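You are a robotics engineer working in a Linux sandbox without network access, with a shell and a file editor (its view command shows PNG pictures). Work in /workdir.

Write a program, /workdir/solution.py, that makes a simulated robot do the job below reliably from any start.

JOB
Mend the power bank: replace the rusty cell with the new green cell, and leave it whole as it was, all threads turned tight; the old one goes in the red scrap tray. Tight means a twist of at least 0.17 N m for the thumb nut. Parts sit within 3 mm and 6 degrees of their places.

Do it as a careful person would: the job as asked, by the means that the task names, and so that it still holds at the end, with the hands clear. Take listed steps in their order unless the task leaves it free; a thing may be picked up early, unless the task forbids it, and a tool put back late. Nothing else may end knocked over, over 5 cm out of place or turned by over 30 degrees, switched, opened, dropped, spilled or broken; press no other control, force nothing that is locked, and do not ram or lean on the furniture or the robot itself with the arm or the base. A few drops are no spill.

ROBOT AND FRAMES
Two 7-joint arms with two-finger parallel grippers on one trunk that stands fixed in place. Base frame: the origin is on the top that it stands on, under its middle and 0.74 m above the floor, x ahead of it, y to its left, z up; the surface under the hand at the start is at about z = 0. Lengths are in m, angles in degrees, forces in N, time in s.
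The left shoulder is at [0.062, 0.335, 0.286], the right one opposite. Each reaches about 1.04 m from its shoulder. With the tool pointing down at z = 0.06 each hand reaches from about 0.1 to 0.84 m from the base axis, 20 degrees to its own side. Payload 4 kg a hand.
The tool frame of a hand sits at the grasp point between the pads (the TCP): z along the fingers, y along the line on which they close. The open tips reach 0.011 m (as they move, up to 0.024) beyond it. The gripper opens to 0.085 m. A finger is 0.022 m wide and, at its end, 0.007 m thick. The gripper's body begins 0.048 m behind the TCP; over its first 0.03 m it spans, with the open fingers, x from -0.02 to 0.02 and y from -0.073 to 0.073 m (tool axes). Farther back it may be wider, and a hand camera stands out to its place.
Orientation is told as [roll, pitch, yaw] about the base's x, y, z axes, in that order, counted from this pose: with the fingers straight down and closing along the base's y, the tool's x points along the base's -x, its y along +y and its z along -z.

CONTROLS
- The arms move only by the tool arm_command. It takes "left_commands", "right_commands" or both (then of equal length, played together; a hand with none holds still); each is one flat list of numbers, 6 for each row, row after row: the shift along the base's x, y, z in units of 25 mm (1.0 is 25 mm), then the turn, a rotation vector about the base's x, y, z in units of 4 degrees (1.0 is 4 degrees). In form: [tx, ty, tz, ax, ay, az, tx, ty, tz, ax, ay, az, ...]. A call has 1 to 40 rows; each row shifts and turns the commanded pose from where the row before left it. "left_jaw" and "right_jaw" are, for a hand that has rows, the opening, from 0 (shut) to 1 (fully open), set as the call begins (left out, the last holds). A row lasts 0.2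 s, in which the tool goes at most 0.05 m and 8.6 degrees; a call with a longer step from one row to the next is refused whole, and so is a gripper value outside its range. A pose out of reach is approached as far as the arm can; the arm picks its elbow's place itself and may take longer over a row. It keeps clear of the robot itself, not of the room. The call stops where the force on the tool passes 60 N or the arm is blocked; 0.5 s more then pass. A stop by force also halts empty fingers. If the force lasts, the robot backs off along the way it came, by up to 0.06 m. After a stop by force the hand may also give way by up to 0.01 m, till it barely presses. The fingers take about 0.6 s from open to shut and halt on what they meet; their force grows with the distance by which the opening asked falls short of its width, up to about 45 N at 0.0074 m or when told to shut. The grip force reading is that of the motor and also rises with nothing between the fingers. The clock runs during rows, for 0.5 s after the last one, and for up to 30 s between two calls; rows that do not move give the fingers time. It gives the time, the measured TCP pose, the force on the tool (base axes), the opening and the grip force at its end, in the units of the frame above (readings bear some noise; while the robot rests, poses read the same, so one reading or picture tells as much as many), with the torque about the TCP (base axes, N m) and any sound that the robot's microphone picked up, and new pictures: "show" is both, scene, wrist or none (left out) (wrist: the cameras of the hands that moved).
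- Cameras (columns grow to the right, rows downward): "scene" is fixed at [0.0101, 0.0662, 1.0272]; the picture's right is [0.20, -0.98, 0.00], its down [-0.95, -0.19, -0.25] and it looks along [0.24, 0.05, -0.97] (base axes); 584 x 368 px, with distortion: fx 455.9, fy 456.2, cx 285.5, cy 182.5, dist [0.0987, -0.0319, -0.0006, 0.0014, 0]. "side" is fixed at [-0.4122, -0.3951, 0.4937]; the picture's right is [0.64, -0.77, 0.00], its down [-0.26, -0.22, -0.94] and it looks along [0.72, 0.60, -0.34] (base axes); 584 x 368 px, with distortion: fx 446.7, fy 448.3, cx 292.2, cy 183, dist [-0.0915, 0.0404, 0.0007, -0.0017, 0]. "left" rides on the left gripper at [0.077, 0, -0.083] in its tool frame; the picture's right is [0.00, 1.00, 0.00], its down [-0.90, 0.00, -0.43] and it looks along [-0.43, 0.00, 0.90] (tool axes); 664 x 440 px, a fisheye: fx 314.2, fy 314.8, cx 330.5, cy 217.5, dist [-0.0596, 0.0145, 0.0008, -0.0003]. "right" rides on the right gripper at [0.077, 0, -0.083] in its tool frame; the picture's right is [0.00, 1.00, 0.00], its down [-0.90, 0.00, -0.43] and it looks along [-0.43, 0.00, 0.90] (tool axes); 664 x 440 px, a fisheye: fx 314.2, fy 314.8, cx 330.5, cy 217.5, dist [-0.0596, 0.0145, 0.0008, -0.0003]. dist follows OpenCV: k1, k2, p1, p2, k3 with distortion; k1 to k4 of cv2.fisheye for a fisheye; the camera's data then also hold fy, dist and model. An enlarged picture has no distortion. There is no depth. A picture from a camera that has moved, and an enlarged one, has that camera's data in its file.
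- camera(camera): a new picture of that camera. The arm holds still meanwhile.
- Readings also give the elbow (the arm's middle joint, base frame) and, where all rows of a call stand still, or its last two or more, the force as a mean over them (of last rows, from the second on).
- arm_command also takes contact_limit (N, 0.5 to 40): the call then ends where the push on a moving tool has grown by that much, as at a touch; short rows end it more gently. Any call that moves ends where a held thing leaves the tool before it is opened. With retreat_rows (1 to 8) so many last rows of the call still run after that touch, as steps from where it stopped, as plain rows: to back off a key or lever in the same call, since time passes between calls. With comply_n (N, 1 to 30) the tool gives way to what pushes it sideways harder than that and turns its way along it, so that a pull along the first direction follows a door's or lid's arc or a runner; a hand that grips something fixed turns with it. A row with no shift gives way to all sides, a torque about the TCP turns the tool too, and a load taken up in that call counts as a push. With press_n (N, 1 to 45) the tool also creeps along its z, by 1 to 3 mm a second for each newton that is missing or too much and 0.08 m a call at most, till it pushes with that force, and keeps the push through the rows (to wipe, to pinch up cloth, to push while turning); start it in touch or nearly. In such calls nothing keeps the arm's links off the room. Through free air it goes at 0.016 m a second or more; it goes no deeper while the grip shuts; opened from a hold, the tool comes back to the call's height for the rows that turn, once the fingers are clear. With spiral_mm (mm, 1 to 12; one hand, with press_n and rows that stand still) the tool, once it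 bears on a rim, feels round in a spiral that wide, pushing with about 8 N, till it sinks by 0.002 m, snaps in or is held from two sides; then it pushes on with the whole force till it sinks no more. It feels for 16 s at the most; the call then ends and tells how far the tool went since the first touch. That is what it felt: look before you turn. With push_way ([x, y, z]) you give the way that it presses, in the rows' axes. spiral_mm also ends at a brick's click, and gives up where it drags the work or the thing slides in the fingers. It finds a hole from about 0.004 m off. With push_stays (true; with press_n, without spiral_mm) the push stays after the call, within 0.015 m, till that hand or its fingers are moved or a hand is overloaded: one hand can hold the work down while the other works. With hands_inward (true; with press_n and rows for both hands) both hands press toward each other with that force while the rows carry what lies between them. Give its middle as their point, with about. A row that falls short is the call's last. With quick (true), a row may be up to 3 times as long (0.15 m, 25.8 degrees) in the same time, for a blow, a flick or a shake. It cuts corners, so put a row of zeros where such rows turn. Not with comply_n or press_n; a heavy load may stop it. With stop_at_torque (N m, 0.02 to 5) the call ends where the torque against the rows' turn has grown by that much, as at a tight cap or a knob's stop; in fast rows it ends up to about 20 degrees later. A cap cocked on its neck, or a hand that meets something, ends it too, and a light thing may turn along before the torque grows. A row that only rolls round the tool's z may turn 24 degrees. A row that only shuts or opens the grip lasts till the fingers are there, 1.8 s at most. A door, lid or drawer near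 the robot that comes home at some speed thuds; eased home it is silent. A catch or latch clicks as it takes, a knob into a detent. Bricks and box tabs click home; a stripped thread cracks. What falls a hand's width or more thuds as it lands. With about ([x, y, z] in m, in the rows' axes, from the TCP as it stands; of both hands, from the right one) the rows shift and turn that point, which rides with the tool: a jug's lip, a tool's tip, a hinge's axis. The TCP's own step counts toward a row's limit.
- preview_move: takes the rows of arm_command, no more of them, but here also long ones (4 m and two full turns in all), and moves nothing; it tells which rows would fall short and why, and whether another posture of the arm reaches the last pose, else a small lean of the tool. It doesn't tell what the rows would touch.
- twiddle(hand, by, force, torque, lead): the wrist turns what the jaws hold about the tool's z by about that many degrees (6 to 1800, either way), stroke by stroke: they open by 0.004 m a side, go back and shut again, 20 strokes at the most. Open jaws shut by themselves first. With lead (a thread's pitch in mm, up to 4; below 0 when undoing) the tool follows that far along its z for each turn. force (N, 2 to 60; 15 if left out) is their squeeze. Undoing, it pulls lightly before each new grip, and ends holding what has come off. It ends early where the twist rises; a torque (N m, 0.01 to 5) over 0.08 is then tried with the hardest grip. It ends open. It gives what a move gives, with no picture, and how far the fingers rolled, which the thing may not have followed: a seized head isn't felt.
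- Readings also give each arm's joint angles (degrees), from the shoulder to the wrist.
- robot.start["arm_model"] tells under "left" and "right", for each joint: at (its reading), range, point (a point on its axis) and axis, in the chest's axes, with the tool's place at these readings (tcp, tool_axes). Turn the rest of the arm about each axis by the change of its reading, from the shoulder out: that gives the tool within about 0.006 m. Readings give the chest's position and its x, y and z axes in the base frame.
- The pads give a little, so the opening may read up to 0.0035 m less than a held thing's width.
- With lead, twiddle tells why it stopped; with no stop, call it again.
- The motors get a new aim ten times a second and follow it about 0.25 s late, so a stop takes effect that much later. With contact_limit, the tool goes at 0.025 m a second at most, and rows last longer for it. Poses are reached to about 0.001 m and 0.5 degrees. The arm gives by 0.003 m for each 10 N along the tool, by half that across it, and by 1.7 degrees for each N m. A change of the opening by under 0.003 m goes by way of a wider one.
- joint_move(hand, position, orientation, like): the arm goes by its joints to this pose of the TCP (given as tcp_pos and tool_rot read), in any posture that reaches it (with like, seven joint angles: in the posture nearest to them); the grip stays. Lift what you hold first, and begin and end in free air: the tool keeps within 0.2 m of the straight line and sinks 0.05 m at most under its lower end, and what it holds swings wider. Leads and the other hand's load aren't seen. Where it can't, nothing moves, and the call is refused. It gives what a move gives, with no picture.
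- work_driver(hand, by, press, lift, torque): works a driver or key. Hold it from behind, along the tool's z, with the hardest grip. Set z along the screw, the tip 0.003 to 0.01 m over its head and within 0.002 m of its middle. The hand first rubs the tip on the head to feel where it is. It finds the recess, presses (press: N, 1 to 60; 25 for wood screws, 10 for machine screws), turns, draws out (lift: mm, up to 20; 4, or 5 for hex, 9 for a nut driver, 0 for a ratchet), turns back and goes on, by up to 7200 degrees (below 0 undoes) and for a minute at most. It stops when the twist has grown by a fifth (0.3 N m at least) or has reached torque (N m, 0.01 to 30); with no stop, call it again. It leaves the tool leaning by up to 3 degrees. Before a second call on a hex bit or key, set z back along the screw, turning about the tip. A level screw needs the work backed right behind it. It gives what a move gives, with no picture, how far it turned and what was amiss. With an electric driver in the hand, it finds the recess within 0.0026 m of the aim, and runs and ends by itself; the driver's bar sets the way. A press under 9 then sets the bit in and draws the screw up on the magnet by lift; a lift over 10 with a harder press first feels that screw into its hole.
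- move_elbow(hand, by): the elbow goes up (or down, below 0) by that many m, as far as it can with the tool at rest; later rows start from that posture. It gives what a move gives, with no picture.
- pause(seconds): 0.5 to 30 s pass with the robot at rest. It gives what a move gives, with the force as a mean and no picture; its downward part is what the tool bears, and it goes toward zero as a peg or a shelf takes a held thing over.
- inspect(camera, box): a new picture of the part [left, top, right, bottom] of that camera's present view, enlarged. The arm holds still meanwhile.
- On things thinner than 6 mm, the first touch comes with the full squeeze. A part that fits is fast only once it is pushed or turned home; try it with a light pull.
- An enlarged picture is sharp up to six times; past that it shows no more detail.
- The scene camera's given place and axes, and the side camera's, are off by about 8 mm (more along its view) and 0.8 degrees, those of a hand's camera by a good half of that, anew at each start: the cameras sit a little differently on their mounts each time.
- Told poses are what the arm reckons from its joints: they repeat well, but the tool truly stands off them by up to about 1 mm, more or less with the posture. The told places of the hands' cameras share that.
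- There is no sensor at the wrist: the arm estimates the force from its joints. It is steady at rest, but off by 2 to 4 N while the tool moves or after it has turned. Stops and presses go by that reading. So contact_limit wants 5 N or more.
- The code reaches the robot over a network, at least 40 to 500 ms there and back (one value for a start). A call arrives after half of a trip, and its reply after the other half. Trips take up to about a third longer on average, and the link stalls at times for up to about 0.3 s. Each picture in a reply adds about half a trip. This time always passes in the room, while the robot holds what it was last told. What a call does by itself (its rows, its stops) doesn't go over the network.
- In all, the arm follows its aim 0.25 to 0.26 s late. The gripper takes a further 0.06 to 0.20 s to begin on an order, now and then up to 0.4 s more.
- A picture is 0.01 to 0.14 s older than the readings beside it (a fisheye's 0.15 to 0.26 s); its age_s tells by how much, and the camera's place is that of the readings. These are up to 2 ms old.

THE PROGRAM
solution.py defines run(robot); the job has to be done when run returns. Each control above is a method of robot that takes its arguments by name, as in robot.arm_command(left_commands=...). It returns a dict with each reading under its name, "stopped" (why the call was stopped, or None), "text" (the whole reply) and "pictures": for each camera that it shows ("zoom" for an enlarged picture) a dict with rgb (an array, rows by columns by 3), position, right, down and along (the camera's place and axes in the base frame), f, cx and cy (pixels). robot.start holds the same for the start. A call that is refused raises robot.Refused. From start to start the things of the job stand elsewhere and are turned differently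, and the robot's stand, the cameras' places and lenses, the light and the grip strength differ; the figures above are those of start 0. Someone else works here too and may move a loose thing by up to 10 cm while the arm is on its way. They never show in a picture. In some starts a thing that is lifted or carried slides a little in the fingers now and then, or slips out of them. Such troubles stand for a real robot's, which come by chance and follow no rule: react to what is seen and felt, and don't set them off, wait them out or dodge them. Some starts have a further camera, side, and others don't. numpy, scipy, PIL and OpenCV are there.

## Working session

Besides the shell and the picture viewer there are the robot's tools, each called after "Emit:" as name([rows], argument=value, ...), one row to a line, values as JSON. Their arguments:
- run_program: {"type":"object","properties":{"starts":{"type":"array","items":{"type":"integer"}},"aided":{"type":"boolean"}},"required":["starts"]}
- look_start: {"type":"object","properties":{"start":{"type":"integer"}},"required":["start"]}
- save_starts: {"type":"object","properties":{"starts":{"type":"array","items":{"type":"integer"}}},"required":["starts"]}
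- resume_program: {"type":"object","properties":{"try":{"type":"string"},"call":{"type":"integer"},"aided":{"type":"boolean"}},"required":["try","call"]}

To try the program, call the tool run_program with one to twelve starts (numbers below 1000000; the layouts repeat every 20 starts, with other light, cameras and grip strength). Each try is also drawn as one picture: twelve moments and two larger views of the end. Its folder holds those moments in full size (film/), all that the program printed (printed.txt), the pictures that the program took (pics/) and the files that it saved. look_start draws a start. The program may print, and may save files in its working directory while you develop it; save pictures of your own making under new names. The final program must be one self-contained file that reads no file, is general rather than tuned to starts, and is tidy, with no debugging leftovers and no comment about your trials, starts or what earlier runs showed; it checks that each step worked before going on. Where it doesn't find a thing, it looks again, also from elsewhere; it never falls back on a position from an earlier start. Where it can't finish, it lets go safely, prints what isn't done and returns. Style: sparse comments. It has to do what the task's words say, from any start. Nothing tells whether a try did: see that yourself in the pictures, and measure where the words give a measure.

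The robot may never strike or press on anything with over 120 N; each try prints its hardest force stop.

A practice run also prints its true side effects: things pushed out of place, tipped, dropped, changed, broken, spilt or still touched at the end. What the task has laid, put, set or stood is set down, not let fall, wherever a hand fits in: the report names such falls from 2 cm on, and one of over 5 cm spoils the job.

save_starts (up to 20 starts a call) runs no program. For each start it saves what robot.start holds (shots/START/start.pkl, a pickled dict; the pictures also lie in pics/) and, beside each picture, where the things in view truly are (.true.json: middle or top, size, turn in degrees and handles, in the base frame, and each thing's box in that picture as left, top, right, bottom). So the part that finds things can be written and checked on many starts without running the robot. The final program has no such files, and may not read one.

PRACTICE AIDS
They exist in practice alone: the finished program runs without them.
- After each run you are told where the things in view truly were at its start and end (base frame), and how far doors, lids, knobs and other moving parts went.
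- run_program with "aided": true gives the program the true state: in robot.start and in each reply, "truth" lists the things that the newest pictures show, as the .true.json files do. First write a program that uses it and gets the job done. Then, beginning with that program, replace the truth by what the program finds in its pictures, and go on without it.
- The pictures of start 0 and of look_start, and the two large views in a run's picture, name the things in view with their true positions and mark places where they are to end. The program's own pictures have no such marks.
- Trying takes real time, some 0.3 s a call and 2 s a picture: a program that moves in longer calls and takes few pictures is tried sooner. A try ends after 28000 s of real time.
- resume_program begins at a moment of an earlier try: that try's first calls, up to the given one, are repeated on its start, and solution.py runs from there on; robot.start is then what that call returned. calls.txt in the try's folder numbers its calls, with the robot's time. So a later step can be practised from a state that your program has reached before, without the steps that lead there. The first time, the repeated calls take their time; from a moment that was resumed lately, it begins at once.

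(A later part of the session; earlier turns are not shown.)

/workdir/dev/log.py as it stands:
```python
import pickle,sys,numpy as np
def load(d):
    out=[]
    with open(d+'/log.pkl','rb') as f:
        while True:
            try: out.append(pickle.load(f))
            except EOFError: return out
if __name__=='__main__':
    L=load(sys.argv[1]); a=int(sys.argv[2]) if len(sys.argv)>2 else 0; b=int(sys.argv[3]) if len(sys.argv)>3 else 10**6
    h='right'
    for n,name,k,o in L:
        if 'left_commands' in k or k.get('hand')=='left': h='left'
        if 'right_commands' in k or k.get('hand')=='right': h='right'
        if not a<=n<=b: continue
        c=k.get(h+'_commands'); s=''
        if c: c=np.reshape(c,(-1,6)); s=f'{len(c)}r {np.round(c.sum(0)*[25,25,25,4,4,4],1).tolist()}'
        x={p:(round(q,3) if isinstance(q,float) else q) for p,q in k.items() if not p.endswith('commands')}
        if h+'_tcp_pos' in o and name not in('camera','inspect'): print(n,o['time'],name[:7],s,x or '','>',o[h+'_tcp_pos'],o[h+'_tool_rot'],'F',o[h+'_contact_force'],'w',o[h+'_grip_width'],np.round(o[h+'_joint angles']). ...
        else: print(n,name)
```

```bash
cd /workdir; grep -n "SLIP" runs/039_start152/out.txt; awk '/== 2/{f=1} f' runs/039_start147/out.txt | grep -v "contrast\|align" | cut -c1-180 | head -62; python3 - <<'E'
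import sys; sys.path.insert(0,'/workdir/dev')
from log import load
import numpy as np
for d in 'runs/039_start147','runs/039_start157':
    last=None
    for n,name,k,o in load(d):
        for t in o.get('truth') or []:
            if t['name']=='power bank':
                c=np.array(t['centre'])
                if last and np.linalg.norm(c-last[1])>.003: print(d,last[0],n,c,t['yaw'],t['tilt'])
                last=(n,c)
E
```

```text
39:[181 449s] ** SLIP contact board at [203.4  94.8 338.5]
61:[240 577s] ** SLIP rusty cell at [ 112.6 -120.9  207.2]
86:[311 706s] ** SLIP new cell at [203.6  95.  161. ]
[90 236s] == 2 take off the second nut
[97 247s]    locate second thumb nut True [ 228.5 -108.   105.5] 90.0 tilt 0.0 [0.96 0.98] err [-0.5  1.   0.5] yaw 0.0 Ttilt 0
[101 255s]      touch False [ 0.9 -0.  -0.3] z 124.7 F [-0.2, 0.2, 1.0]
[141 374s] twiddle: it has come off its thread and is still held 
[143 377s]      touch False [-0.1  0.3  0.2] z 150.3 F [-0.9, -0.8, -0.8]
[147 386s] arm_command:  thud
[147 386s] ** SLIP second thumb nut at [319.8 -70.3 125.2]
Trying to take off the second nut: the load slipped out of the fingers
[148 388s] !! TROUBLE; recover
[161 415s]    spots [0. 0. 1.] 0 [0.08 0.38 0.13]
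[166 421s]    spots [ 0. -0. -1.] -0.31 [0.78]
[166 421s]    search second thumb nut [319.7 -69.8   7.2] 30 tilt 0 err [-0.3  1.2  0.2] yaw 0.0 Ttilt 0
[166 421s] == 2 take off the second nut
[166 421s] == 3 lift off the hood
[167 421s]    grip hood right turn 90 lean 0
[174 433s]    locate hood True [228.6 -40.   75.8] 89.9 tilt 0.0 [0.99 0.98] err [-0.4  1.   0.8] yaw -0.1 Ttilt 0
[179 443s]      touch False [-0.2  0.1 -0.1] z 97.7 F [1.0, -0.7, 0.5]
[182 449s] ** SLIP hood at [228.8 -40.3 117. ]
[183 451s]      touch True [  0.4  -0.3 -52.4] z 117.0 F [-0.2, 0.0, -1.9]
Trying to lift off the hood: the hood does not come away: the held thing left the tool
[183 451s] !! TROUBLE; recover
[184 455s]      touch False [-0.1  0.9  0.1] z 169.5 F [1.0, -0.7, 0.6]
[187 461s]    hold hood [-7.2  0.1 37.9] d [ -7.2   0.1  15.8   0.2 -15.8  -1.3] [0.99] w 0.0445 err [2.3 0.3 1.9] yaw -0.4 Ttilt 16
[189 466s]      touch True [ 0.4  0.3 12.3] z 66.0 F [-0.4, -0.1, 3.0]
[189 466s]    let go hood [420.  190.   23.3] 60 gap 4.3
[203 495s]    spots [0. 0. 1.] 2.91 [1.]
[207 499s]    spots [ 0.87 -0.5   0.  ] -0.32 [0.81]
[207 499s]    spots [ 0. -0. -1.] 0 [0.81]
[211 508s]    spots [-0.87  0.5  -0.  ] -0.31 [0.87]
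[211 508s]    search hood [417.7 191.7  22.9] 60 tilt 0 err [-0.3  0.7 -0.1] yaw -0.0 Ttilt 0
[211 508s] == 3 lift off the hood
[211 508s] == 4 lift off the contact board
[212 508s]    grip contact board right turn 90 lean 0
[220 522s]    search contact board [283.2  -8.6  84.8] 173 tilt 4 err [-0.8 -0.6 -5.2] yaw -0.1 Ttilt 10
[220 522s]    locate contact board False [283.2  -8.6  84.8] 172.9 tilt 3.9 [0.8  0.96] err [-0.8 -0.6 -5.2] yaw -0.1 Ttilt 10
[226 539s]    otherwise False
[234 560s]    otherwise False
[235 560s]    grip contact board right turn -7 lean 4
[240 572s]    locate contact board True [283.5  -8.4  85.5] 172.7 tilt 3.9 [0.7  0.74] err [-0.5 -0.4 -4.5] yaw -0.3 Ttilt 10
[243 578s]      touch False [-0.2 -0.2 -0.5] z 111.0 F [1.6, 0.7, 1.2]
[247 585s] arm_command:  thud
[247 585s] ** SLIP contact board at [225.7  72.9 154.9]
Trying to lift off the contact board: the load slipped out of the fingers
[248 586s] !! TROUBLE; recover
[256 604s]    search contact board [218.2  89.6   1.8] -166 tilt 0 err [ 0.2  0.6 -4.2] yaw -0.3 Ttilt 0
[262 622s]    otherwise False
[262 622s] == 4 lift off the contact board
[262 622s] == 5 find the rusty cell
Trying to find the rusty cell: the cells are not to be seen
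[267 631s] !! TROUBLE; recover
[268 634s] == 5 find the rusty cell
Trying to find the rusty cell: the cells are not to be seen
[273 640s] !! TROUBLE; recover
[274 642s] == 5 find the rusty cell
Trying to find the rusty cell: the cells are not to be seen
[279 648s] !! TROUBLE; recover
[280 651s] == 5 find the rusty cell
Trying to find the rusty cell: the cells are not to be seen
[285 656s] !! TROUBLE; recover
[286 659s] == 5 find the rusty cell
Trying to find the rusty cell: the cells are not to be seen
[291 665s] !! TROUBLE; recover
runs/039_start147 184 185 [ 0.282 -0.03   0.061] -8.0 10
runs/039_start157 413 414 [ 0.205 -0.037  0.065] -90.0 8
runs/039_start157 414 415 [ 0.212 -0.04   0.056] -90.0 0
runs/039_start157 415 416 [ 0.228 -0.04   0.066] -83.0 10
runs/039_start157 417 418 [ 0.241 -0.046  0.065] -75.0 12
runs/039_start157 418 419 [ 0.264 -0.059  0.061] -62.0 14
runs/039_start157 435 436 [ 0.27  -0.06   0.061] -62.0 12
runs/039_start157 475 476 [ 0.295 -0.042  0.071] -35.0 14
runs/039_start157 476 477 [ 0.386 -0.096  0.052] -37.0 0
runs/039_start157 477 478 [ 0.311 -0.019  0.073] -10.0 15
runs/039_start157 478 479 [ 0.461 -0.012  0.052] -9.0 0
runs/039_start157 479 480 [ 0.312 -0.024  0.076] -15.0 11
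runs/039_start157 480 481 [ 0.426 -0.021  0.052] 35.0 0
runs/039_start157 481 482 [ 0.312 -0.027  0.077] -19.0 11
runs/039_start157 482 483 [0.469 0.046 0.052] 24.0 0
runs/039_start157 483 484 [ 0.308 -0.032  0.078] -23.0 11
runs/039_start157 484 485 [ 0.382 -0.097  0.052] -39.0 0
runs/039_start157 485 486 [ 0.31  -0.029  0.077] -21.0 11
runs/039_start157 486 487 [ 0.438 -0.044  0.052] -43.0 0
runs/039_start157 487 488 [ 0.309 -0.029  0.077] -21.0 12
runs/039_start157 488 489 [ 0.466 -0.133  0.052] -10.0 0
runs/039_start157 489 490 [ 0.307 -0.032  0.077] -23.0 12
runs/039_start157 490 491 [0.463 0.004 0.052] -12.0 0
runs/039_start157 491 492 [ 0.303 -0.038  0.079] -30.0 12
runs/039_start157 492 493 [ 0.35  -0.112  0.052] -68.0 0
runs/039_start157 493 494 [ 0.308 -0.03   0.076] -22.0 12
runs/039_start157 494 495 [ 0.41  -0.056  0.052] 5.0 0
runs/039_start157 495 496 [ 0.307 -0.032  0.077] -23.0 12
runs/039_start157 496 497 [ 0.406 -0.055  0.052] -70.0 0
runs/039_start157 497 498 [ 0.309 -0.03   0.077] -21.0 12
runs/039_start157 498 499 [ 0.408 -0.026  0.052] 30.0 0
runs/039_start157 499 500 [ 0.305 -0.033  0.077] -25.0 12
runs/039_start157 500 501 [0.47  0.035 0.052] 15.0 0
runs/039_start157 501 502 [ 0.309 -0.029  0.076] -20.0 12
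runs/039_start157 502 503 [ 0.469 -0.099  0.052] 19.0 0
runs/039_start157 503 504 [ 0.308 -0.029  0.075] -20.0 14
runs/039_start157 504 505 [ 0.381 -0.133  0.052] -76.0 0
runs/039_start157 505 506 [ 0.318 -0.011  0.074] -3.0 12
runs/039_start157 506 507 [ 0.407 -0.054  0.052] -69.0 0
runs/039_start157 507 508 [ 0.318 -0.007  0.073] 1.0 12
runs/039_start157 508 509 [0.43  0.096 0.052] 78.0 0
runs/039_start157 509 510 [ 0.316 -0.016  0.075] -8.0 12
runs/039_start157 510 511 [0.406 0.008 0.052] 63.0 0
runs/039_start157 511 512 [ 0.312 -0.024  0.076] -16.0 12
runs/039_start157 512 513 [ 0.453 -0.152  0.052] -30.0 0
runs/039_start157 513 514 [ 0.335 -0.039  0.054] -21.0 1
```

View /workdir/runs/039_start147/film.png

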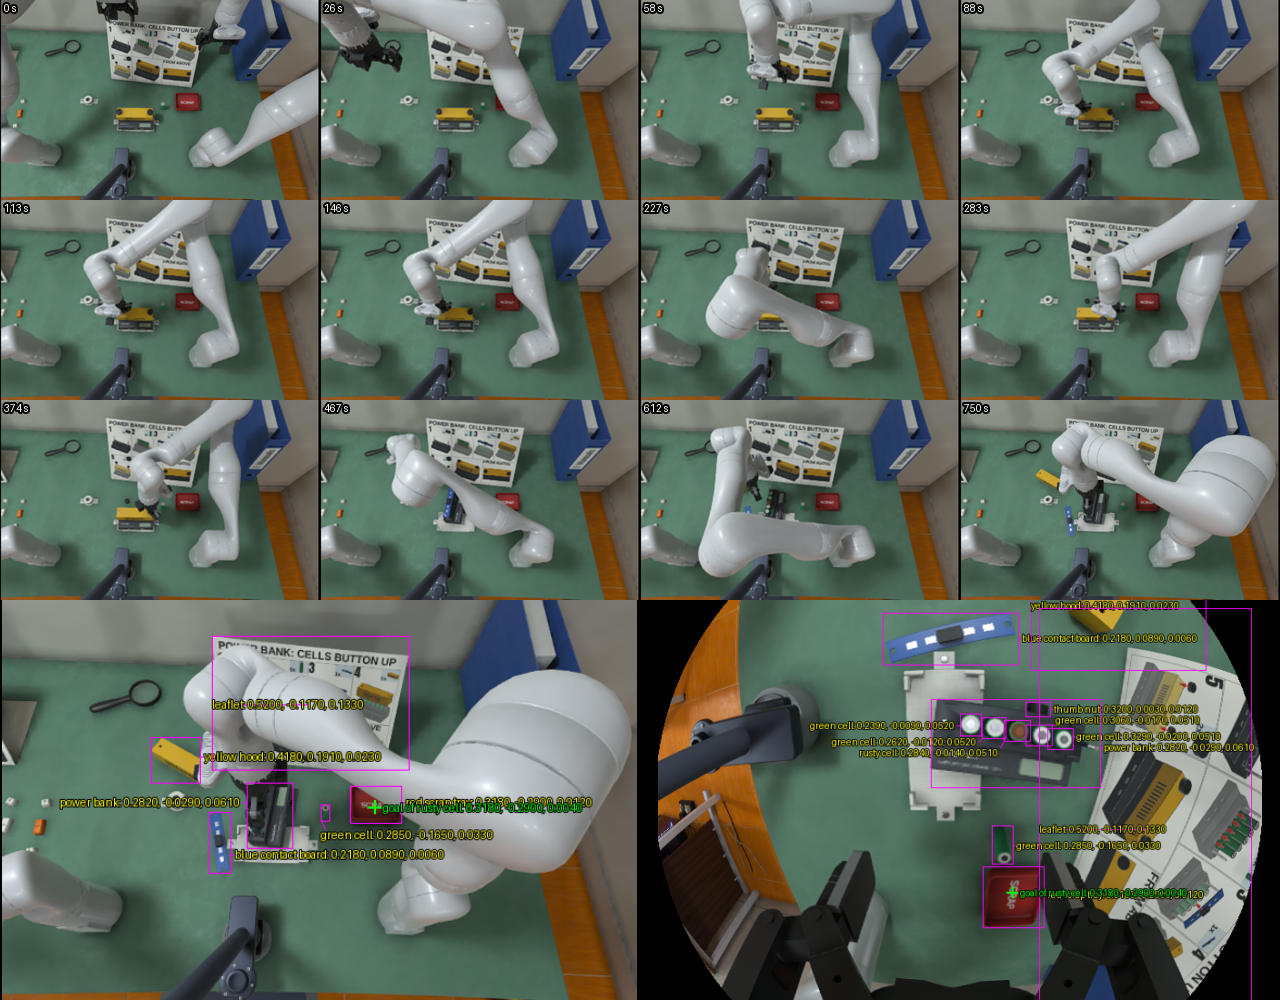

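```bash
cd /workdir && awk '/== 8/{f=1} f' runs/039_start157/out.txt | grep -v "contrast\|align" | cut -c1-180 | head -62; python3 dev/log.py runs/039_start157 408 421 | cut -c1-220
```

```text
[292 618s] == 8 put back the contact board
[293 618s]    grip contact board right turn 30 lean 0
[299 627s]    locate contact board True [159.9 130.2   1.6] 29.8 tilt 0.0 [1.   0.99] err [-1.1  1.2 -4.4] yaw -0.2 Ttilt 0
[304 636s]      touch False [0.6 0.4 0.3] z 27.9 F [0.4, -1.6, -2.8]
[306 639s]      touch False [ 0.  -0.3  0.3] z 57.7 F [-0.5, 0.7, 0.3]
[309 644s] arm_command:  thud
[309 644s] ** SLIP contact board at [168.8 117.3 145.3]
Trying to put back the contact board: the load slipped out of the fingers
[310 645s] !! TROUBLE; recover
[319 663s]    search contact board [166.1 119.    1.6] 37 tilt 0 err [-0.9  1.  -4.4] yaw -0.1 Ttilt 0
[319 663s] == 8 put back the contact board
[320 663s]    grip contact board right turn 37 lean 0
[325 673s]    locate contact board True [166.5 119.1   1.4] 36.9 tilt 0.0 [0.99 0.99] err [-0.5  1.1 -4.6] yaw -0.1 Ttilt 0
[330 682s]      touch False [-0.1  0.1 -0.3] z 27.1 F [0.6, 2.2, 2.0]
[332 686s]      touch False [ 0.1 -0.1 -0.4] z 56.4 F [-0.3, 2.6, 1.3]
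[335 691s]    hold contact board [-0.  -0.2 25.8] d [ 0.  -0.2  0.   0.  -0.  -0.1] [1.] w 0.0161 err [-0.2  1.3 -4.9] yaw 0.4 Ttilt 0
[337 694s]      touch False [-0.3 -0.2 -0. ] z 139.8 F [-0.2, 0.3, 0.4]
[339 698s]      touch False [ 1.  -0.3 -0.3] z 128.5 F [-2.2, -0.2, -0.9]
[340 698s]    hold contact board [-0.  -0.1 25.8] d [-0.   0.1  0.  -0.  -0.1  0. ] [0.98] w 0.0161 err [-0.1  1.2 -5.3] yaw 0.3 Ttilt 0
[341 701s]      touch True [-0.2  0.4  4.3] z 108.1 F [-0.5, 1.4, -0.5]
[341 701s]    let go contact board [228.2 -39.4  83. ] 90 gap -0.7
[350 712s] == 9 put back the hood
[351 712s]    grip hood right turn 92 lean 0
[357 720s]    locate hood True [420.2  29.2  24.1] 91.9 tilt 0.0 [1. 1.] err [0.2 1.2 1.1] yaw -0.1 Ttilt 0
[362 730s]      touch False [-0.7 -0.5 -0.5] z 45.6 F [2.4, 1.8, 0.4]
[364 734s]      touch False [0.6 0.1 0.4] z 75.4 F [-0.6, -0.9, -1.9]
[367 740s]    hold hood [ 0.3  0.  21.9] d [ 0.   0.   0.1  0.  -0.4 -0. ] [0.97] w 0.0439 err [-0.9  1.3  0.9] yaw 0.4 Ttilt 0
[369 745s]      touch False [ 0.2  0.4 -0.1] z 114.0 F [-0.2, 1.1, 0.8]
[372 750s]      touch False [-0.4 -0.1  0.3] z 103.3 F [0.5, -1.2, -0.4]
[373 750s]    hold hood [ 0.1  0.1 21.9] d [-0.1  0.1 -0.   0.  -0.  -0. ] [0.92] w 0.0439 err [-0.   1.5  0.4] yaw 0.0 Ttilt 0
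[374 752s]      touch True [0.3 0.3 5.6] z 97.7 F [0.3, -0.1, -0.2]
[374 752s]    let go hood [228.2 -39.4  75.2] 90 gap 0.6
[381 760s] == 10 tighten the first nut
[382 760s]    grip first thumb nut right turn 15 lean 0
[390 772s]    locate first thumb nut True [320.9 -49.2   7. ] 15.1 tilt 0.0 [0.83 0.9 ] err [-0.1  0.8 -0. ] yaw 0.0 Ttilt 0
[392 777s]      touch False [-0.2  0.3  0.1] z 26.6 F [0.1, -0.4, 2.0]
[394 781s]      touch False [ 0.  -0.5 -0.3] z 56.0 F [0.9, -1.0, -2.0]
[398 788s]    hold first thumb nut [-0.4  0.5 19.2] d [-0.4  0.5 -0.6 -0.  -0.3 -0. ] [0.93] w 0.0245 err [-0.2  1.1  1.5] yaw 0.0 Ttilt 1
[404 793s]    stud [227.9  28.8 108.7] moved [-0.1  0.2  0.7] [0.58 0.8 ]
[406 793s]    hold first thumb nut [-0.6  0.4 19. ] d [-0.3 -0.2 -0.2  0.   0.1  0. ] [0.96] w 0.0245 err [-0.5  0.9  0.8] yaw 0.0 Ttilt 1
[411 802s] ** SLIP first thumb nut at [227.5  28.5 132.4]
[412 803s]      touch True [0.2 0.2 8.7] z 132.5 F [-0.8, -1.1, 1.3]
[413 820s] spiral:  
[452 912s] twiddle: the jaws are shut, and hold nothing 
[453 914s] twiddle: the jaws are shut, and hold nothing 
[454 916s] twiddle: the jaws are shut, and hold nothing 
Trying to tighten the first nut: the first thumb nut does not come tight
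[454 916s] !! TROUBLE; recover
[456 919s] == 10 tighten the first nut
[461 928s]    otherwise True
[461 928s]    spots [0.17 0.06 0.98] 0 [0.45 0.97]
[465 934s]    spots [-0.17 -0.06 -0.98] -0.31 [0.73]
[465 934s]    search first thumb nut [262.   11.9 112.2] 175 tilt 11 err [-1.   0.9  1.2] yaw 0.0 Ttilt 12
[465 934s]    locate first thumb nut False [262.   11.9 112.2] 174.7 tilt 10.8 [0.73] err [-1.   0.9  1.2] yaw 0.0 Ttilt 12
Trying to tighten the first nut: the first thumb nut is not on its stud
[465 934s] !! TROUBLE; recover
[466 936s] == 10 tighten the first nut
[467 936s]    grip first thumb nut right turn 20 lean 0
[472 944s]    locate first thumb nut True [262.6  12.5 112.5] 20.4 tilt 10.8 [0.98 0.96] err [-0.4  1.5  1.5] yaw 0.0 Ttilt 12
[474 948s]      touch False [ 0.5  0.1 -0.4] z 133.2 F [-0.8, 0.1, 1.1]
[476 952s]      touch False [-0.8  0.3  0.3] z 153.8 F [1.3, -0.1, -5.4]
Trying to tighten the first nut: the right arm fell short
408 797.8 arm_com 4r [0.2, 0.3, 0.0, -0.0, -0.0, -0.1]  > [0.2276, 0.0289, 0.1371] [-0.1, 0.3, -4.1] F [-4.1, -3.6, 2.2] w 0.0245 [62, 25, -4, 110, 2, 45, 109] 
409 799.3 arm_com 4r [-0.2, -0.3, 0.5, -0.0, -0.0, -0.1]  > [0.2273, 0.0282, 0.1378] [-0.1, 0.3, -4.1] F [-1.8, -2.8, 1.4] w 0.0245 [62, 25, -4, 110, 2, 45, 109] 
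410 800.5 arm_com 2r [0.0, 0.0, -5.6, 0.0, 0.0, 0.0] {'contact_limit': 6} > [0.2275, 0.0285, 0.1326] [-0.1, 0.3, -4.1] F [-1.3, 0.0, 1.6] w 0.0245 [61, 25, -4, 111, 2, 44, 109] 
411 801.6 arm_com 1r [0, 0, 0, 0, 0, 0] {'right_jaw': 0.382} > [0.2275, 0.0285, 0.1324] [-0.1, 0.3, -4.1] F [-0.4, -0.5, 1.6] w 0.0324 [61, 25, -4, 111, 2, 44, 109] 
412 802.9 arm_com 2r [0, 0, 0, 0, 0, 0] {'right_jaw': 0.0} > [0.2275, 0.0284, 0.1325] [-0.1, 0.3, -4.1] F [-0.8, -1.1, 1.3] w 0.0245 [62, 25, -4, 111, 2, 44, 109] 
413 820.2 arm_com 2r [0.0, 0.0, 0.0, 0.0, 0.0, 0.0] {'press_n': 8, 'spiral_mm': 4} > [0.2152, 0.0288, 0.1275] [0.1, -0.6, -3.6] F [4.7, -0.9, 10.4] w 0.0245 [62, 25, -6, 112, 4, 42, 105] 
414 824.2 arm_com 11r [0.0, 0.0, 0.0, 2.3, 0.2, -220.0]  > [0.2196, 0.0282, 0.1314] [-2.1, 0.8, 136.2] F [11.9, -2.2, 14.1] w 0.0247 [115, 42, 75, 115, -48, 59, -62] 
415 826.4 arm_com 2r [0.0, 0.0, 0.0, 0.0, 0.0, 0.0] {'right_jaw': 0.388} > [0.2208, 0.0276, 0.1318] [-2.6, 0.9, 136.0] F [1.8, 3.1, -1.0] w 0.0331 [115, 42, 75, 116, -48, 59, -62] 
416 829.8 arm_com 11r [0.0, 0.0, 0.0, -9.4, -4.8, 219.7]  > [0.211, 0.0294, 0.1252] [3.3, -2.3, -3.5] F [-2.8, 0.0, 2.4] w 0.0336 [21, 52, -80, 115, 61, 66, 50] 
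417 831.2 arm_com 3r [4.2, -0.6, 1.8, -3.1, 1.9, -0.2]  > [0.2158, 0.0274, 0.1251] [-0.1, -0.9, -3.6] F [-0.8, -0.1, 1.3] w 0.0331 [21, 53, -79, 111, 58, 70, 53] 
418 832.9 arm_com 2r [0.0, 0.0, 0.0, 0.0, 0.0, 0.0] {'right_jaw': 0.235} > [0.2158, 0.0274, 0.1252] [-0.1, -0.9, -3.6] F [-0.3, -0.6, 2.6] w 0.0204 [21, 53, -79, 111, 58, 70, 53] 
419 836.5 arm_com 11r [0.0, 0.0, 0.0, 3.4, -0.6, -220.0]  > [0.2156, 0.0272, 0.1249] [-1.0, 0.8, 136.1] F [0.6, 1.5, -1.0] w 0.0199 [114, 43, 74, 115, -48, 60, -62] 
420 838.0 arm_com 2r [0.0, 0.0, 0.0, 0.0, 0.0, 0.0] {'right_jaw': 0.388} > [0.2153, 0.0279, 0.1249] [-1.0, 0.8, 136.2] F [1.2, 1.9, -2.8] w 0.0331 [114, 43, 74, 115, -48, 60, -62] 
421 841.3 arm_com 11r [0.0, 0.0, 0.0, -4.9, -0.6, 219.9]  > [0.216, 0.0278, 0.1254] [0.8, -1.2, -3.5] F [-0.3, -0.7, 0.9] w 0.0331 [21, 54, -80, 112, 60, 70, 52] 
```

```bash
cd /workdir && awk '/== 8/{f=1} f' runs/039_start156/out.txt | grep -v "contrast\|align" | cut -c1-200 | head -40; grep -n "SLIP\|Trying" runs/039_start156/out.txt | head -8 | cut -c1-150
```

```text
[313 649s] == 8 put back the contact board
[314 649s]    grip contact board right turn 30 lean 0
[320 657s]    locate contact board True [ 78.8 170.6   1.5] 29.9 tilt 0.0 [0.97 0.98] err [-1.2 -0.4 -4.5] yaw -0.1 Ttilt 0
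[322 661s]      touch False [ 0.1 -0.1 -0.1] z 27.4 F [2.7, -1.0, 1.2]
Trying to put back the contact board: the fingers missed the contact board
[323 662s] !! TROUBLE; recover
[325 667s] == 8 put back the contact board
[326 667s]    grip contact board right turn 30 lean 0
[337 685s]    search contact board [ 91.1 248.9   1.9] 30 tilt 0 err [-1.9 -1.1 -4.1] yaw 0.4 Ttilt 0
[337 685s]    locate contact board False [ 91.1 248.9   1.9] 30.4 tilt 0.0 [0.48 0.89 0.97] err [-1.9 -1.1 -4.1] yaw 0.4 Ttilt 0
[345 685s]    grip contact board right turn 120 lean 30
[365 712s]    locate contact board True [ 91.  249.2   1.1] 30.7 tilt 0.0 [0.66 0.84] err [-2.  -0.8 -4.9] yaw 0.7 Ttilt 0
[366 716s]      touch False [-0.5 -0.2  0.3] z 40.7 F [1.6, 0.3, 1.6]
[371 723s]      touch False [0.1 0.6 0.3] z 29.7 F [-2.5, 0.9, 3.1]
[378 728s]      touch False [ 0.  -0.5 -0.1] z 59.5 F [0.8, 0.3, -1.3]
Trying to put back the contact board: the right arm fell short
[383 734s] !! TROUBLE; recover
Trying to put back the contact board: the right arm fell short
[393 741s] !! TROUBLE; recover
Trying to put back the contact board: the right arm fell short
[403 748s] !! TROUBLE; recover
[410 752s] ** SLIP contact board at [ 96.5 241.2 124.2]
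Trying to put back the contact board: the load slipped out of the fingers
[411 754s] !! TROUBLE; recover
Trying to put back the contact board: the right arm fell short
[417 761s] !! TROUBLE; recover
Trying to put back the contact board: the right arm fell short
[423 767s] !! TROUBLE; recover
Trying to put back the contact board: the right arm fell short
[429 774s] !! TROUBLE; recover
Trying to put back the contact board: the right arm fell short
[435 780s] !! TROUBLE; recover
Trying to put back the contact board: the right arm fell short
[441 786s] !! TROUBLE; recover
Trying to put back the contact board: the right arm fell short
[447 792s] !! TROUBLE; recover
Trying to put back the contact board: the right arm fell short
[453 798s] !! TROUBLE; recover
Trying to put back the contact board: the right arm fell short
[459 804s] !! TROUBLE; recover
50:[215 479s] ** SLIP rusty cell at [249.4  32.1 188.4]
51:Trying to put the rusty cell in the tray: the load slipped out of the fingers
88:Trying to put back the contact board: the fingers missed the contact board
100:Trying to put back the contact board: the right arm fell short
102:Trying to put back the contact board: the right arm fell short
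104:Trying to put back the contact board: the right arm fell short
106:[410 752s] ** SLIP contact board at [ 96.5 241.2 124.2]
107:Trying to put back the contact board: the load slipped out of the fingers
```

```bash
cd /workdir && grep -H -B3 "spiral:" runs/0[23]*/out.txt | grep -v "hold\|align\|stud" | cut -c1-170 | head -20; echo; grep -h -A1 "  stud" runs/03*/out.txt | grep -c stud; python3 dev/log.py runs/039_start156 345 392 | cut -c1-200 | grep -v "camera\|inspect" | sed 's/arm_com//; s/F \[[^]]*\]//'
```

```text
runs/020_start1/out.txt-[365 779s]      touch True [0.3 0.4 5.7] z 131.8 F [-0.2, -2.1, 1.4]
runs/020_start1/out.txt:[366 788s] spiral: stopped in row 2 (right hand): it sank and bears again, or is held from two sides; the commanded pose is now the measured one 
--
runs/020_start1/out.txt-[487 1073s]      touch True [-0.1  0.1  5.2] z 131.4 F [-0.1, 1.8, 2.6]
runs/020_start1/out.txt:[488 1091s] spiral:  
--
runs/021_start18/out.txt-[407 804s]      touch True [-0.7  0.1 10.1] z 133.9 F [-0.5, -0.8, 0.4]
runs/021_start18/out.txt:[408 814s] spiral: stopped in row 2 (right hand): it sank and bears again, or is held from two sides; the commanded pose is now the measured one 
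--
runs/034_start117/out.txt-[569 1446s]      touch True [0.4 0.  9. ] z 133.5 F [-1.6, -0.1, 0.7]
runs/034_start117/out.txt:[570 1464s] spiral:  
--
runs/034_start120/out.txt-[382 719s] ** SLIP first thumb nut at [227.8 128.9 134.1]
runs/034_start120/out.txt-[383 720s]      touch True [0.1 0.  9. ] z 134.2 F [-1.2, -0.9, 2.6]
runs/034_start120/out.txt:[384 736s] spiral:  
--
runs/037_start138/out.txt-[1371 2054s]      touch True [0.5 0.2 9.2] z 133.2 F [1.7, 0.5, 0.4]
runs/037_start138/out.txt:[1372 2072s] spiral:  
--
runs/037_start203/out.txt-[346 709s]      touch True [0.4 0.8 9.9] z 133.1 F [-1.3, -1.9, -2.4]

82
345 preview_move
346 689.8  2r [0.0, 0.0, 0.0, 0.0, 0.0, 0.0] {'right_jaw': np.float64(0.553)} > [0.0917, 0.1836, 0.2012] [0.2, -0.3, 24.9]  w 0.0469 [81, 33, -10, 81, 6, 66, 114] 
347 691.8  5r [0.0, 0.0, 103.8, 0.0, 0.0, 0.0]  > [0.0915, 0.184, 0.3049] [0.1, -0.2, 24.9]  w 0.0469 [81, 29, -9, 68, 4, 83, 115] 
348 693.0  3r [6.2, 1.1, 0.0, -0.2, 0.1, -15.4]  > [0.0984, 0.1844, 0.3046] [-0.2, 0.4, 9.4]  w 0.0469 [82, 30, -6, 68, 3, 83, 102] 
349 694.1 move_el  {'hand': 'right', 'by': 0.3} > [0.0983, 0.1845, 0.3045] [-0.2, 0.3, 9.6]  w 0.0469 [82, 30, -6, 68, 3, 83, 102] 
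350 695.3  3r [9.4, 1.6, 0.0, 0.0, 0.0, -23.0]  > [0.1073, 0.1866, 0.3049] [-0.3, 0.3, -13.8]  w 0.0469 [84, 30, -2, 67, 0, 84, 81] 
351 696.3 move_el  {'hand': 'right', 'by': 0.3} > [0.1074, 0.1866, 0.305] [-0.3, 0.3, -13.7]  w 0.0469 [84, 30, -2, 67, 0, 83, 81] 
352 697.5  3r [9.5, 1.4, 0.0, 0.0, 0.0, -23.0]  > [0.1174, 0.188, 0.3052] [-0.3, 0.2, -36.7]  w 0.0469 [86, 30, 5, 67, -3, 84, 62] 
353 698.5 move_el  {'hand': 'right', 'by': 0.3} > [0.1173, 0.1879, 0.3051] [-0.3, 0.2, -36.6]  w 0.0469 [86, 30, 5, 67, -3, 84, 62] 
354 699.7  3r [9.5, 1.2, 0.0, 0.0, 0.0, -23.0]  > [0.1268, 0.189, 0.3047] [0.0, -0.1, -59.8]  w 0.0469 [88, 30, 9, 67, -5, 84, 41] 
355 700.7 move_el  {'hand': 'right', 'by': 0.3} > [0.1267, 0.1889, 0.305] [0.0, -0.1, -59.6]  w 0.0469 [88, 30, 9, 67, -5, 84, 41] 
356 702.0  3r [0.0, 0.0, 0.0, 19.4, 11.4, -0.0]  > [0.1259, 0.1892, 0.305] [-0.1, 22.6, -60.0]  w 0.0469 [76, 19, 4, 89, -21, 59, 56] 
357 703.0 move_el  {'hand': 'right', 'by': 0.3} > [0.1264, 0.1893, 0.3045] [-0.2, 22.6, -60.0]  w 0.0469 [76, 19, 4, 89, -21, 59, 57] 
358 704.2  3r [0.0, 0.0, 0.0, 6.5, 3.8, 0.0]  > [0.1263, 0.1891, 0.3045] [-0.3, 30.1, -59.6]  w 0.0469 [70, 17, 1, 95, -30, 53, 67] 
359 705.2 move_el  {'hand': 'right', 'by': 0.3} > [0.1263, 0.1892, 0.3045] [-0.3, 30.0, -59.6]  w 0.0469 [70, 17, 1, 95, -30, 53, 67] 
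360 707.5  8r [-0.2, 0.2, -222.0, 0.1, -0.2, -0.1]  > [0.1265, 0.189, 0.0825] [0.3, 30.1, -59.7]  w 0.0469 [59, 38, -15, 113, -53, 17, 101] 
362 709.2  3r [0.0, 0.0, 22.5, 0.0, 0.0, 0.0]  > [0.1266, 0.1894, 0.1053] [0.4, 30.1, -59.7]  w 0.0469 [61, 35, -12, 112, -51, 21, 96] 
363 710.5  3r [-11.4, 18.6, -0.3, -0.3, 0.2, 0.3]  > [0.1154, 0.2075, 0.1046] [-0.3, 30.0, -59.6]  w 0.0469 [65, 36, -10, 109, -49, 22, 93] 
364 711.8  3r [-0.2, 0.5, -9.6, 0.1, -0.2, -0.1]  > [0.1154, 0.2084, 0.0955] [-0.3, 30.1, -59.5]  w 0.0469 [65, 37, -10, 109, -51, 22, 95] 
366 715.8  10r [-16.0, 26.7, -55.1, 0.0, -0.3, 0.0] {'contact_limit': 9} > [0.0989, 0.2349, 0.0407] [0.2, 29.8, -59.3]  w 0.0469 [65, 46, -15, 106, -54, 13, 99] 
367 717.0  3r [-0.5, 1.9, -3.8, 0.1, 0.3, 0.1]  > [0.0985, 0.2364, 0.0363] [0.0, 30.4, -59.4]  w 0.0469 [63, 47, -17, 106, -54, 12, 100] 
368 718.5  4r [-0.1, 0.3, 0.5, -0.2, -0.1, 0.1]  > [0.0984, 0.2373, 0.0366] [0.1, 30.0, -59.4]  w 0.0469 [64, 47, -16, 106, -54, 12, 99] 
369 720.1  4r [-0.0, -0.3, 0.2, -0.0, 0.1, 0.1]  > [0.0981, 0.2372, 0.0376] [0.1, 30.0, -59.4]  w 0.0469 [64, 47, -16, 106, -54, 13, 99] 
370 721.5  4r [0.2, -0.2, -0.5, -0.0, 0.1, 0.1]  > [0.0983, 0.2362, 0.0366] [0.1, 29.9, -59.4]  w 0.0469 [64, 47, -16, 106, -54, 12, 99] 
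371 723.2  5r [-2.2, 4.4, -7.2, 0.0, 0.1, 0.1] {'contact_limit': 9} > [0.0962, 0.2412, 0.0297] [0.1, 29.9, -58.9]  w 0.0469 [64, 48, -16, 105, -53, 12, 99] 
372 724.5  2r [0.0, 0.0, 0.0, 0.0, 0.0, 0.0] {'right_jaw': 0.0} > [0.0963, 0.2413, 0.0297] [0.1, 29.9, -58.9]  w 0.028 [64, 48, -16, 105, -53, 12, 99] 
373 preview_move
374 preview_move
375 preview_move
376 preview_move
377 preview_move
378 728.0  8r [0.0, 0.0, 29.9, 0.0, 0.0, 0.0] {'contact_limit': 20} > [0.0963, 0.2408, 0.0595] [0.1, 29.9, -58.9]  w 0.028 [68, 44, -11, 105, -53, 18, 96] 
379 729.6  16r [0.0, 0.0, 335.5, 0.0, 0.0, 0.0]  > [0.0966, 0.2404, 0.1278] [-0.1, 30.0, -59.0]  w 0.028 [73, 35, -3, 103, -46, 28, 84] 
380 730.5  13r [-0.3, 0.4, 267.2, 0.0, -0.2, 0.0]  > [0.0969, 0.2405, 0.1272] [-0.1, 30.0, -59.1]  w 0.028 [73, 36, -3, 103, -46, 28, 84] 
381 731.4 move_el  {'hand': 'right', 'by': 0.3} > [0.0969, 0.2406, 0.1273] [-0.1, 30.0, -59.0]  w 0.028 [73, 35, -3, 103, -46, 28, 84] 
382 732.3  13r [-0.6, 0.2, 267.7, 0.0, -0.2, 0.0]  > [0.0969, 0.2406, 0.1273] [-0.1, 30.0, -59.0]  w 0.028 [73, 35, -3, 103, -46, 28, 84] 
383 734.0  5r [-0.6, 0.2, -67.8, 0.0, -0.2, 0.0]  > [0.0957, 0.2411, 0.0591] [-0.1, 30.0, -59.0]  w 0.028 [68, 44, -11, 105, -53, 18, 96] 
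384 preview_move
385 preview_move
386 preview_move
387 preview_move
388 preview_move
389 736.8  16r [0.0, 0.0, 335.9, 0.0, 0.0, 0.0]  > [0.0959, 0.2415, 0.1209] [-0.1, 30.0, -59.0]  w 0.028 [73, 36, -3, 103, -47, 27, 85] 
390 737.7  13r [-0.2, -0.4, 274.1, 0.0, 0.0, 0.0]  > [0.0959, 0.2413, 0.1208] [-0.1, 30.0, -59.1]  w 0.028 [73, 36, -3, 103, -47, 27, 86] 
391 738.7 move_el  {'hand': 'right', 'by': 0.3} > [0.0959, 0.2413, 0.1208] [-0.1, 30.0, -59.1]  w 0.028 [73, 36, -3, 103, -47, 27, 86] 
392 739.5  13r [-0.2, -0.2, 274.2, -0.0, 0.0, 0.1]  > [0.0959, 0.2413, 0.1208] [-0.1, 30.0, -59.0]  w 0.028 [73, 36, -3, 103, -47, 27, 86] 
```

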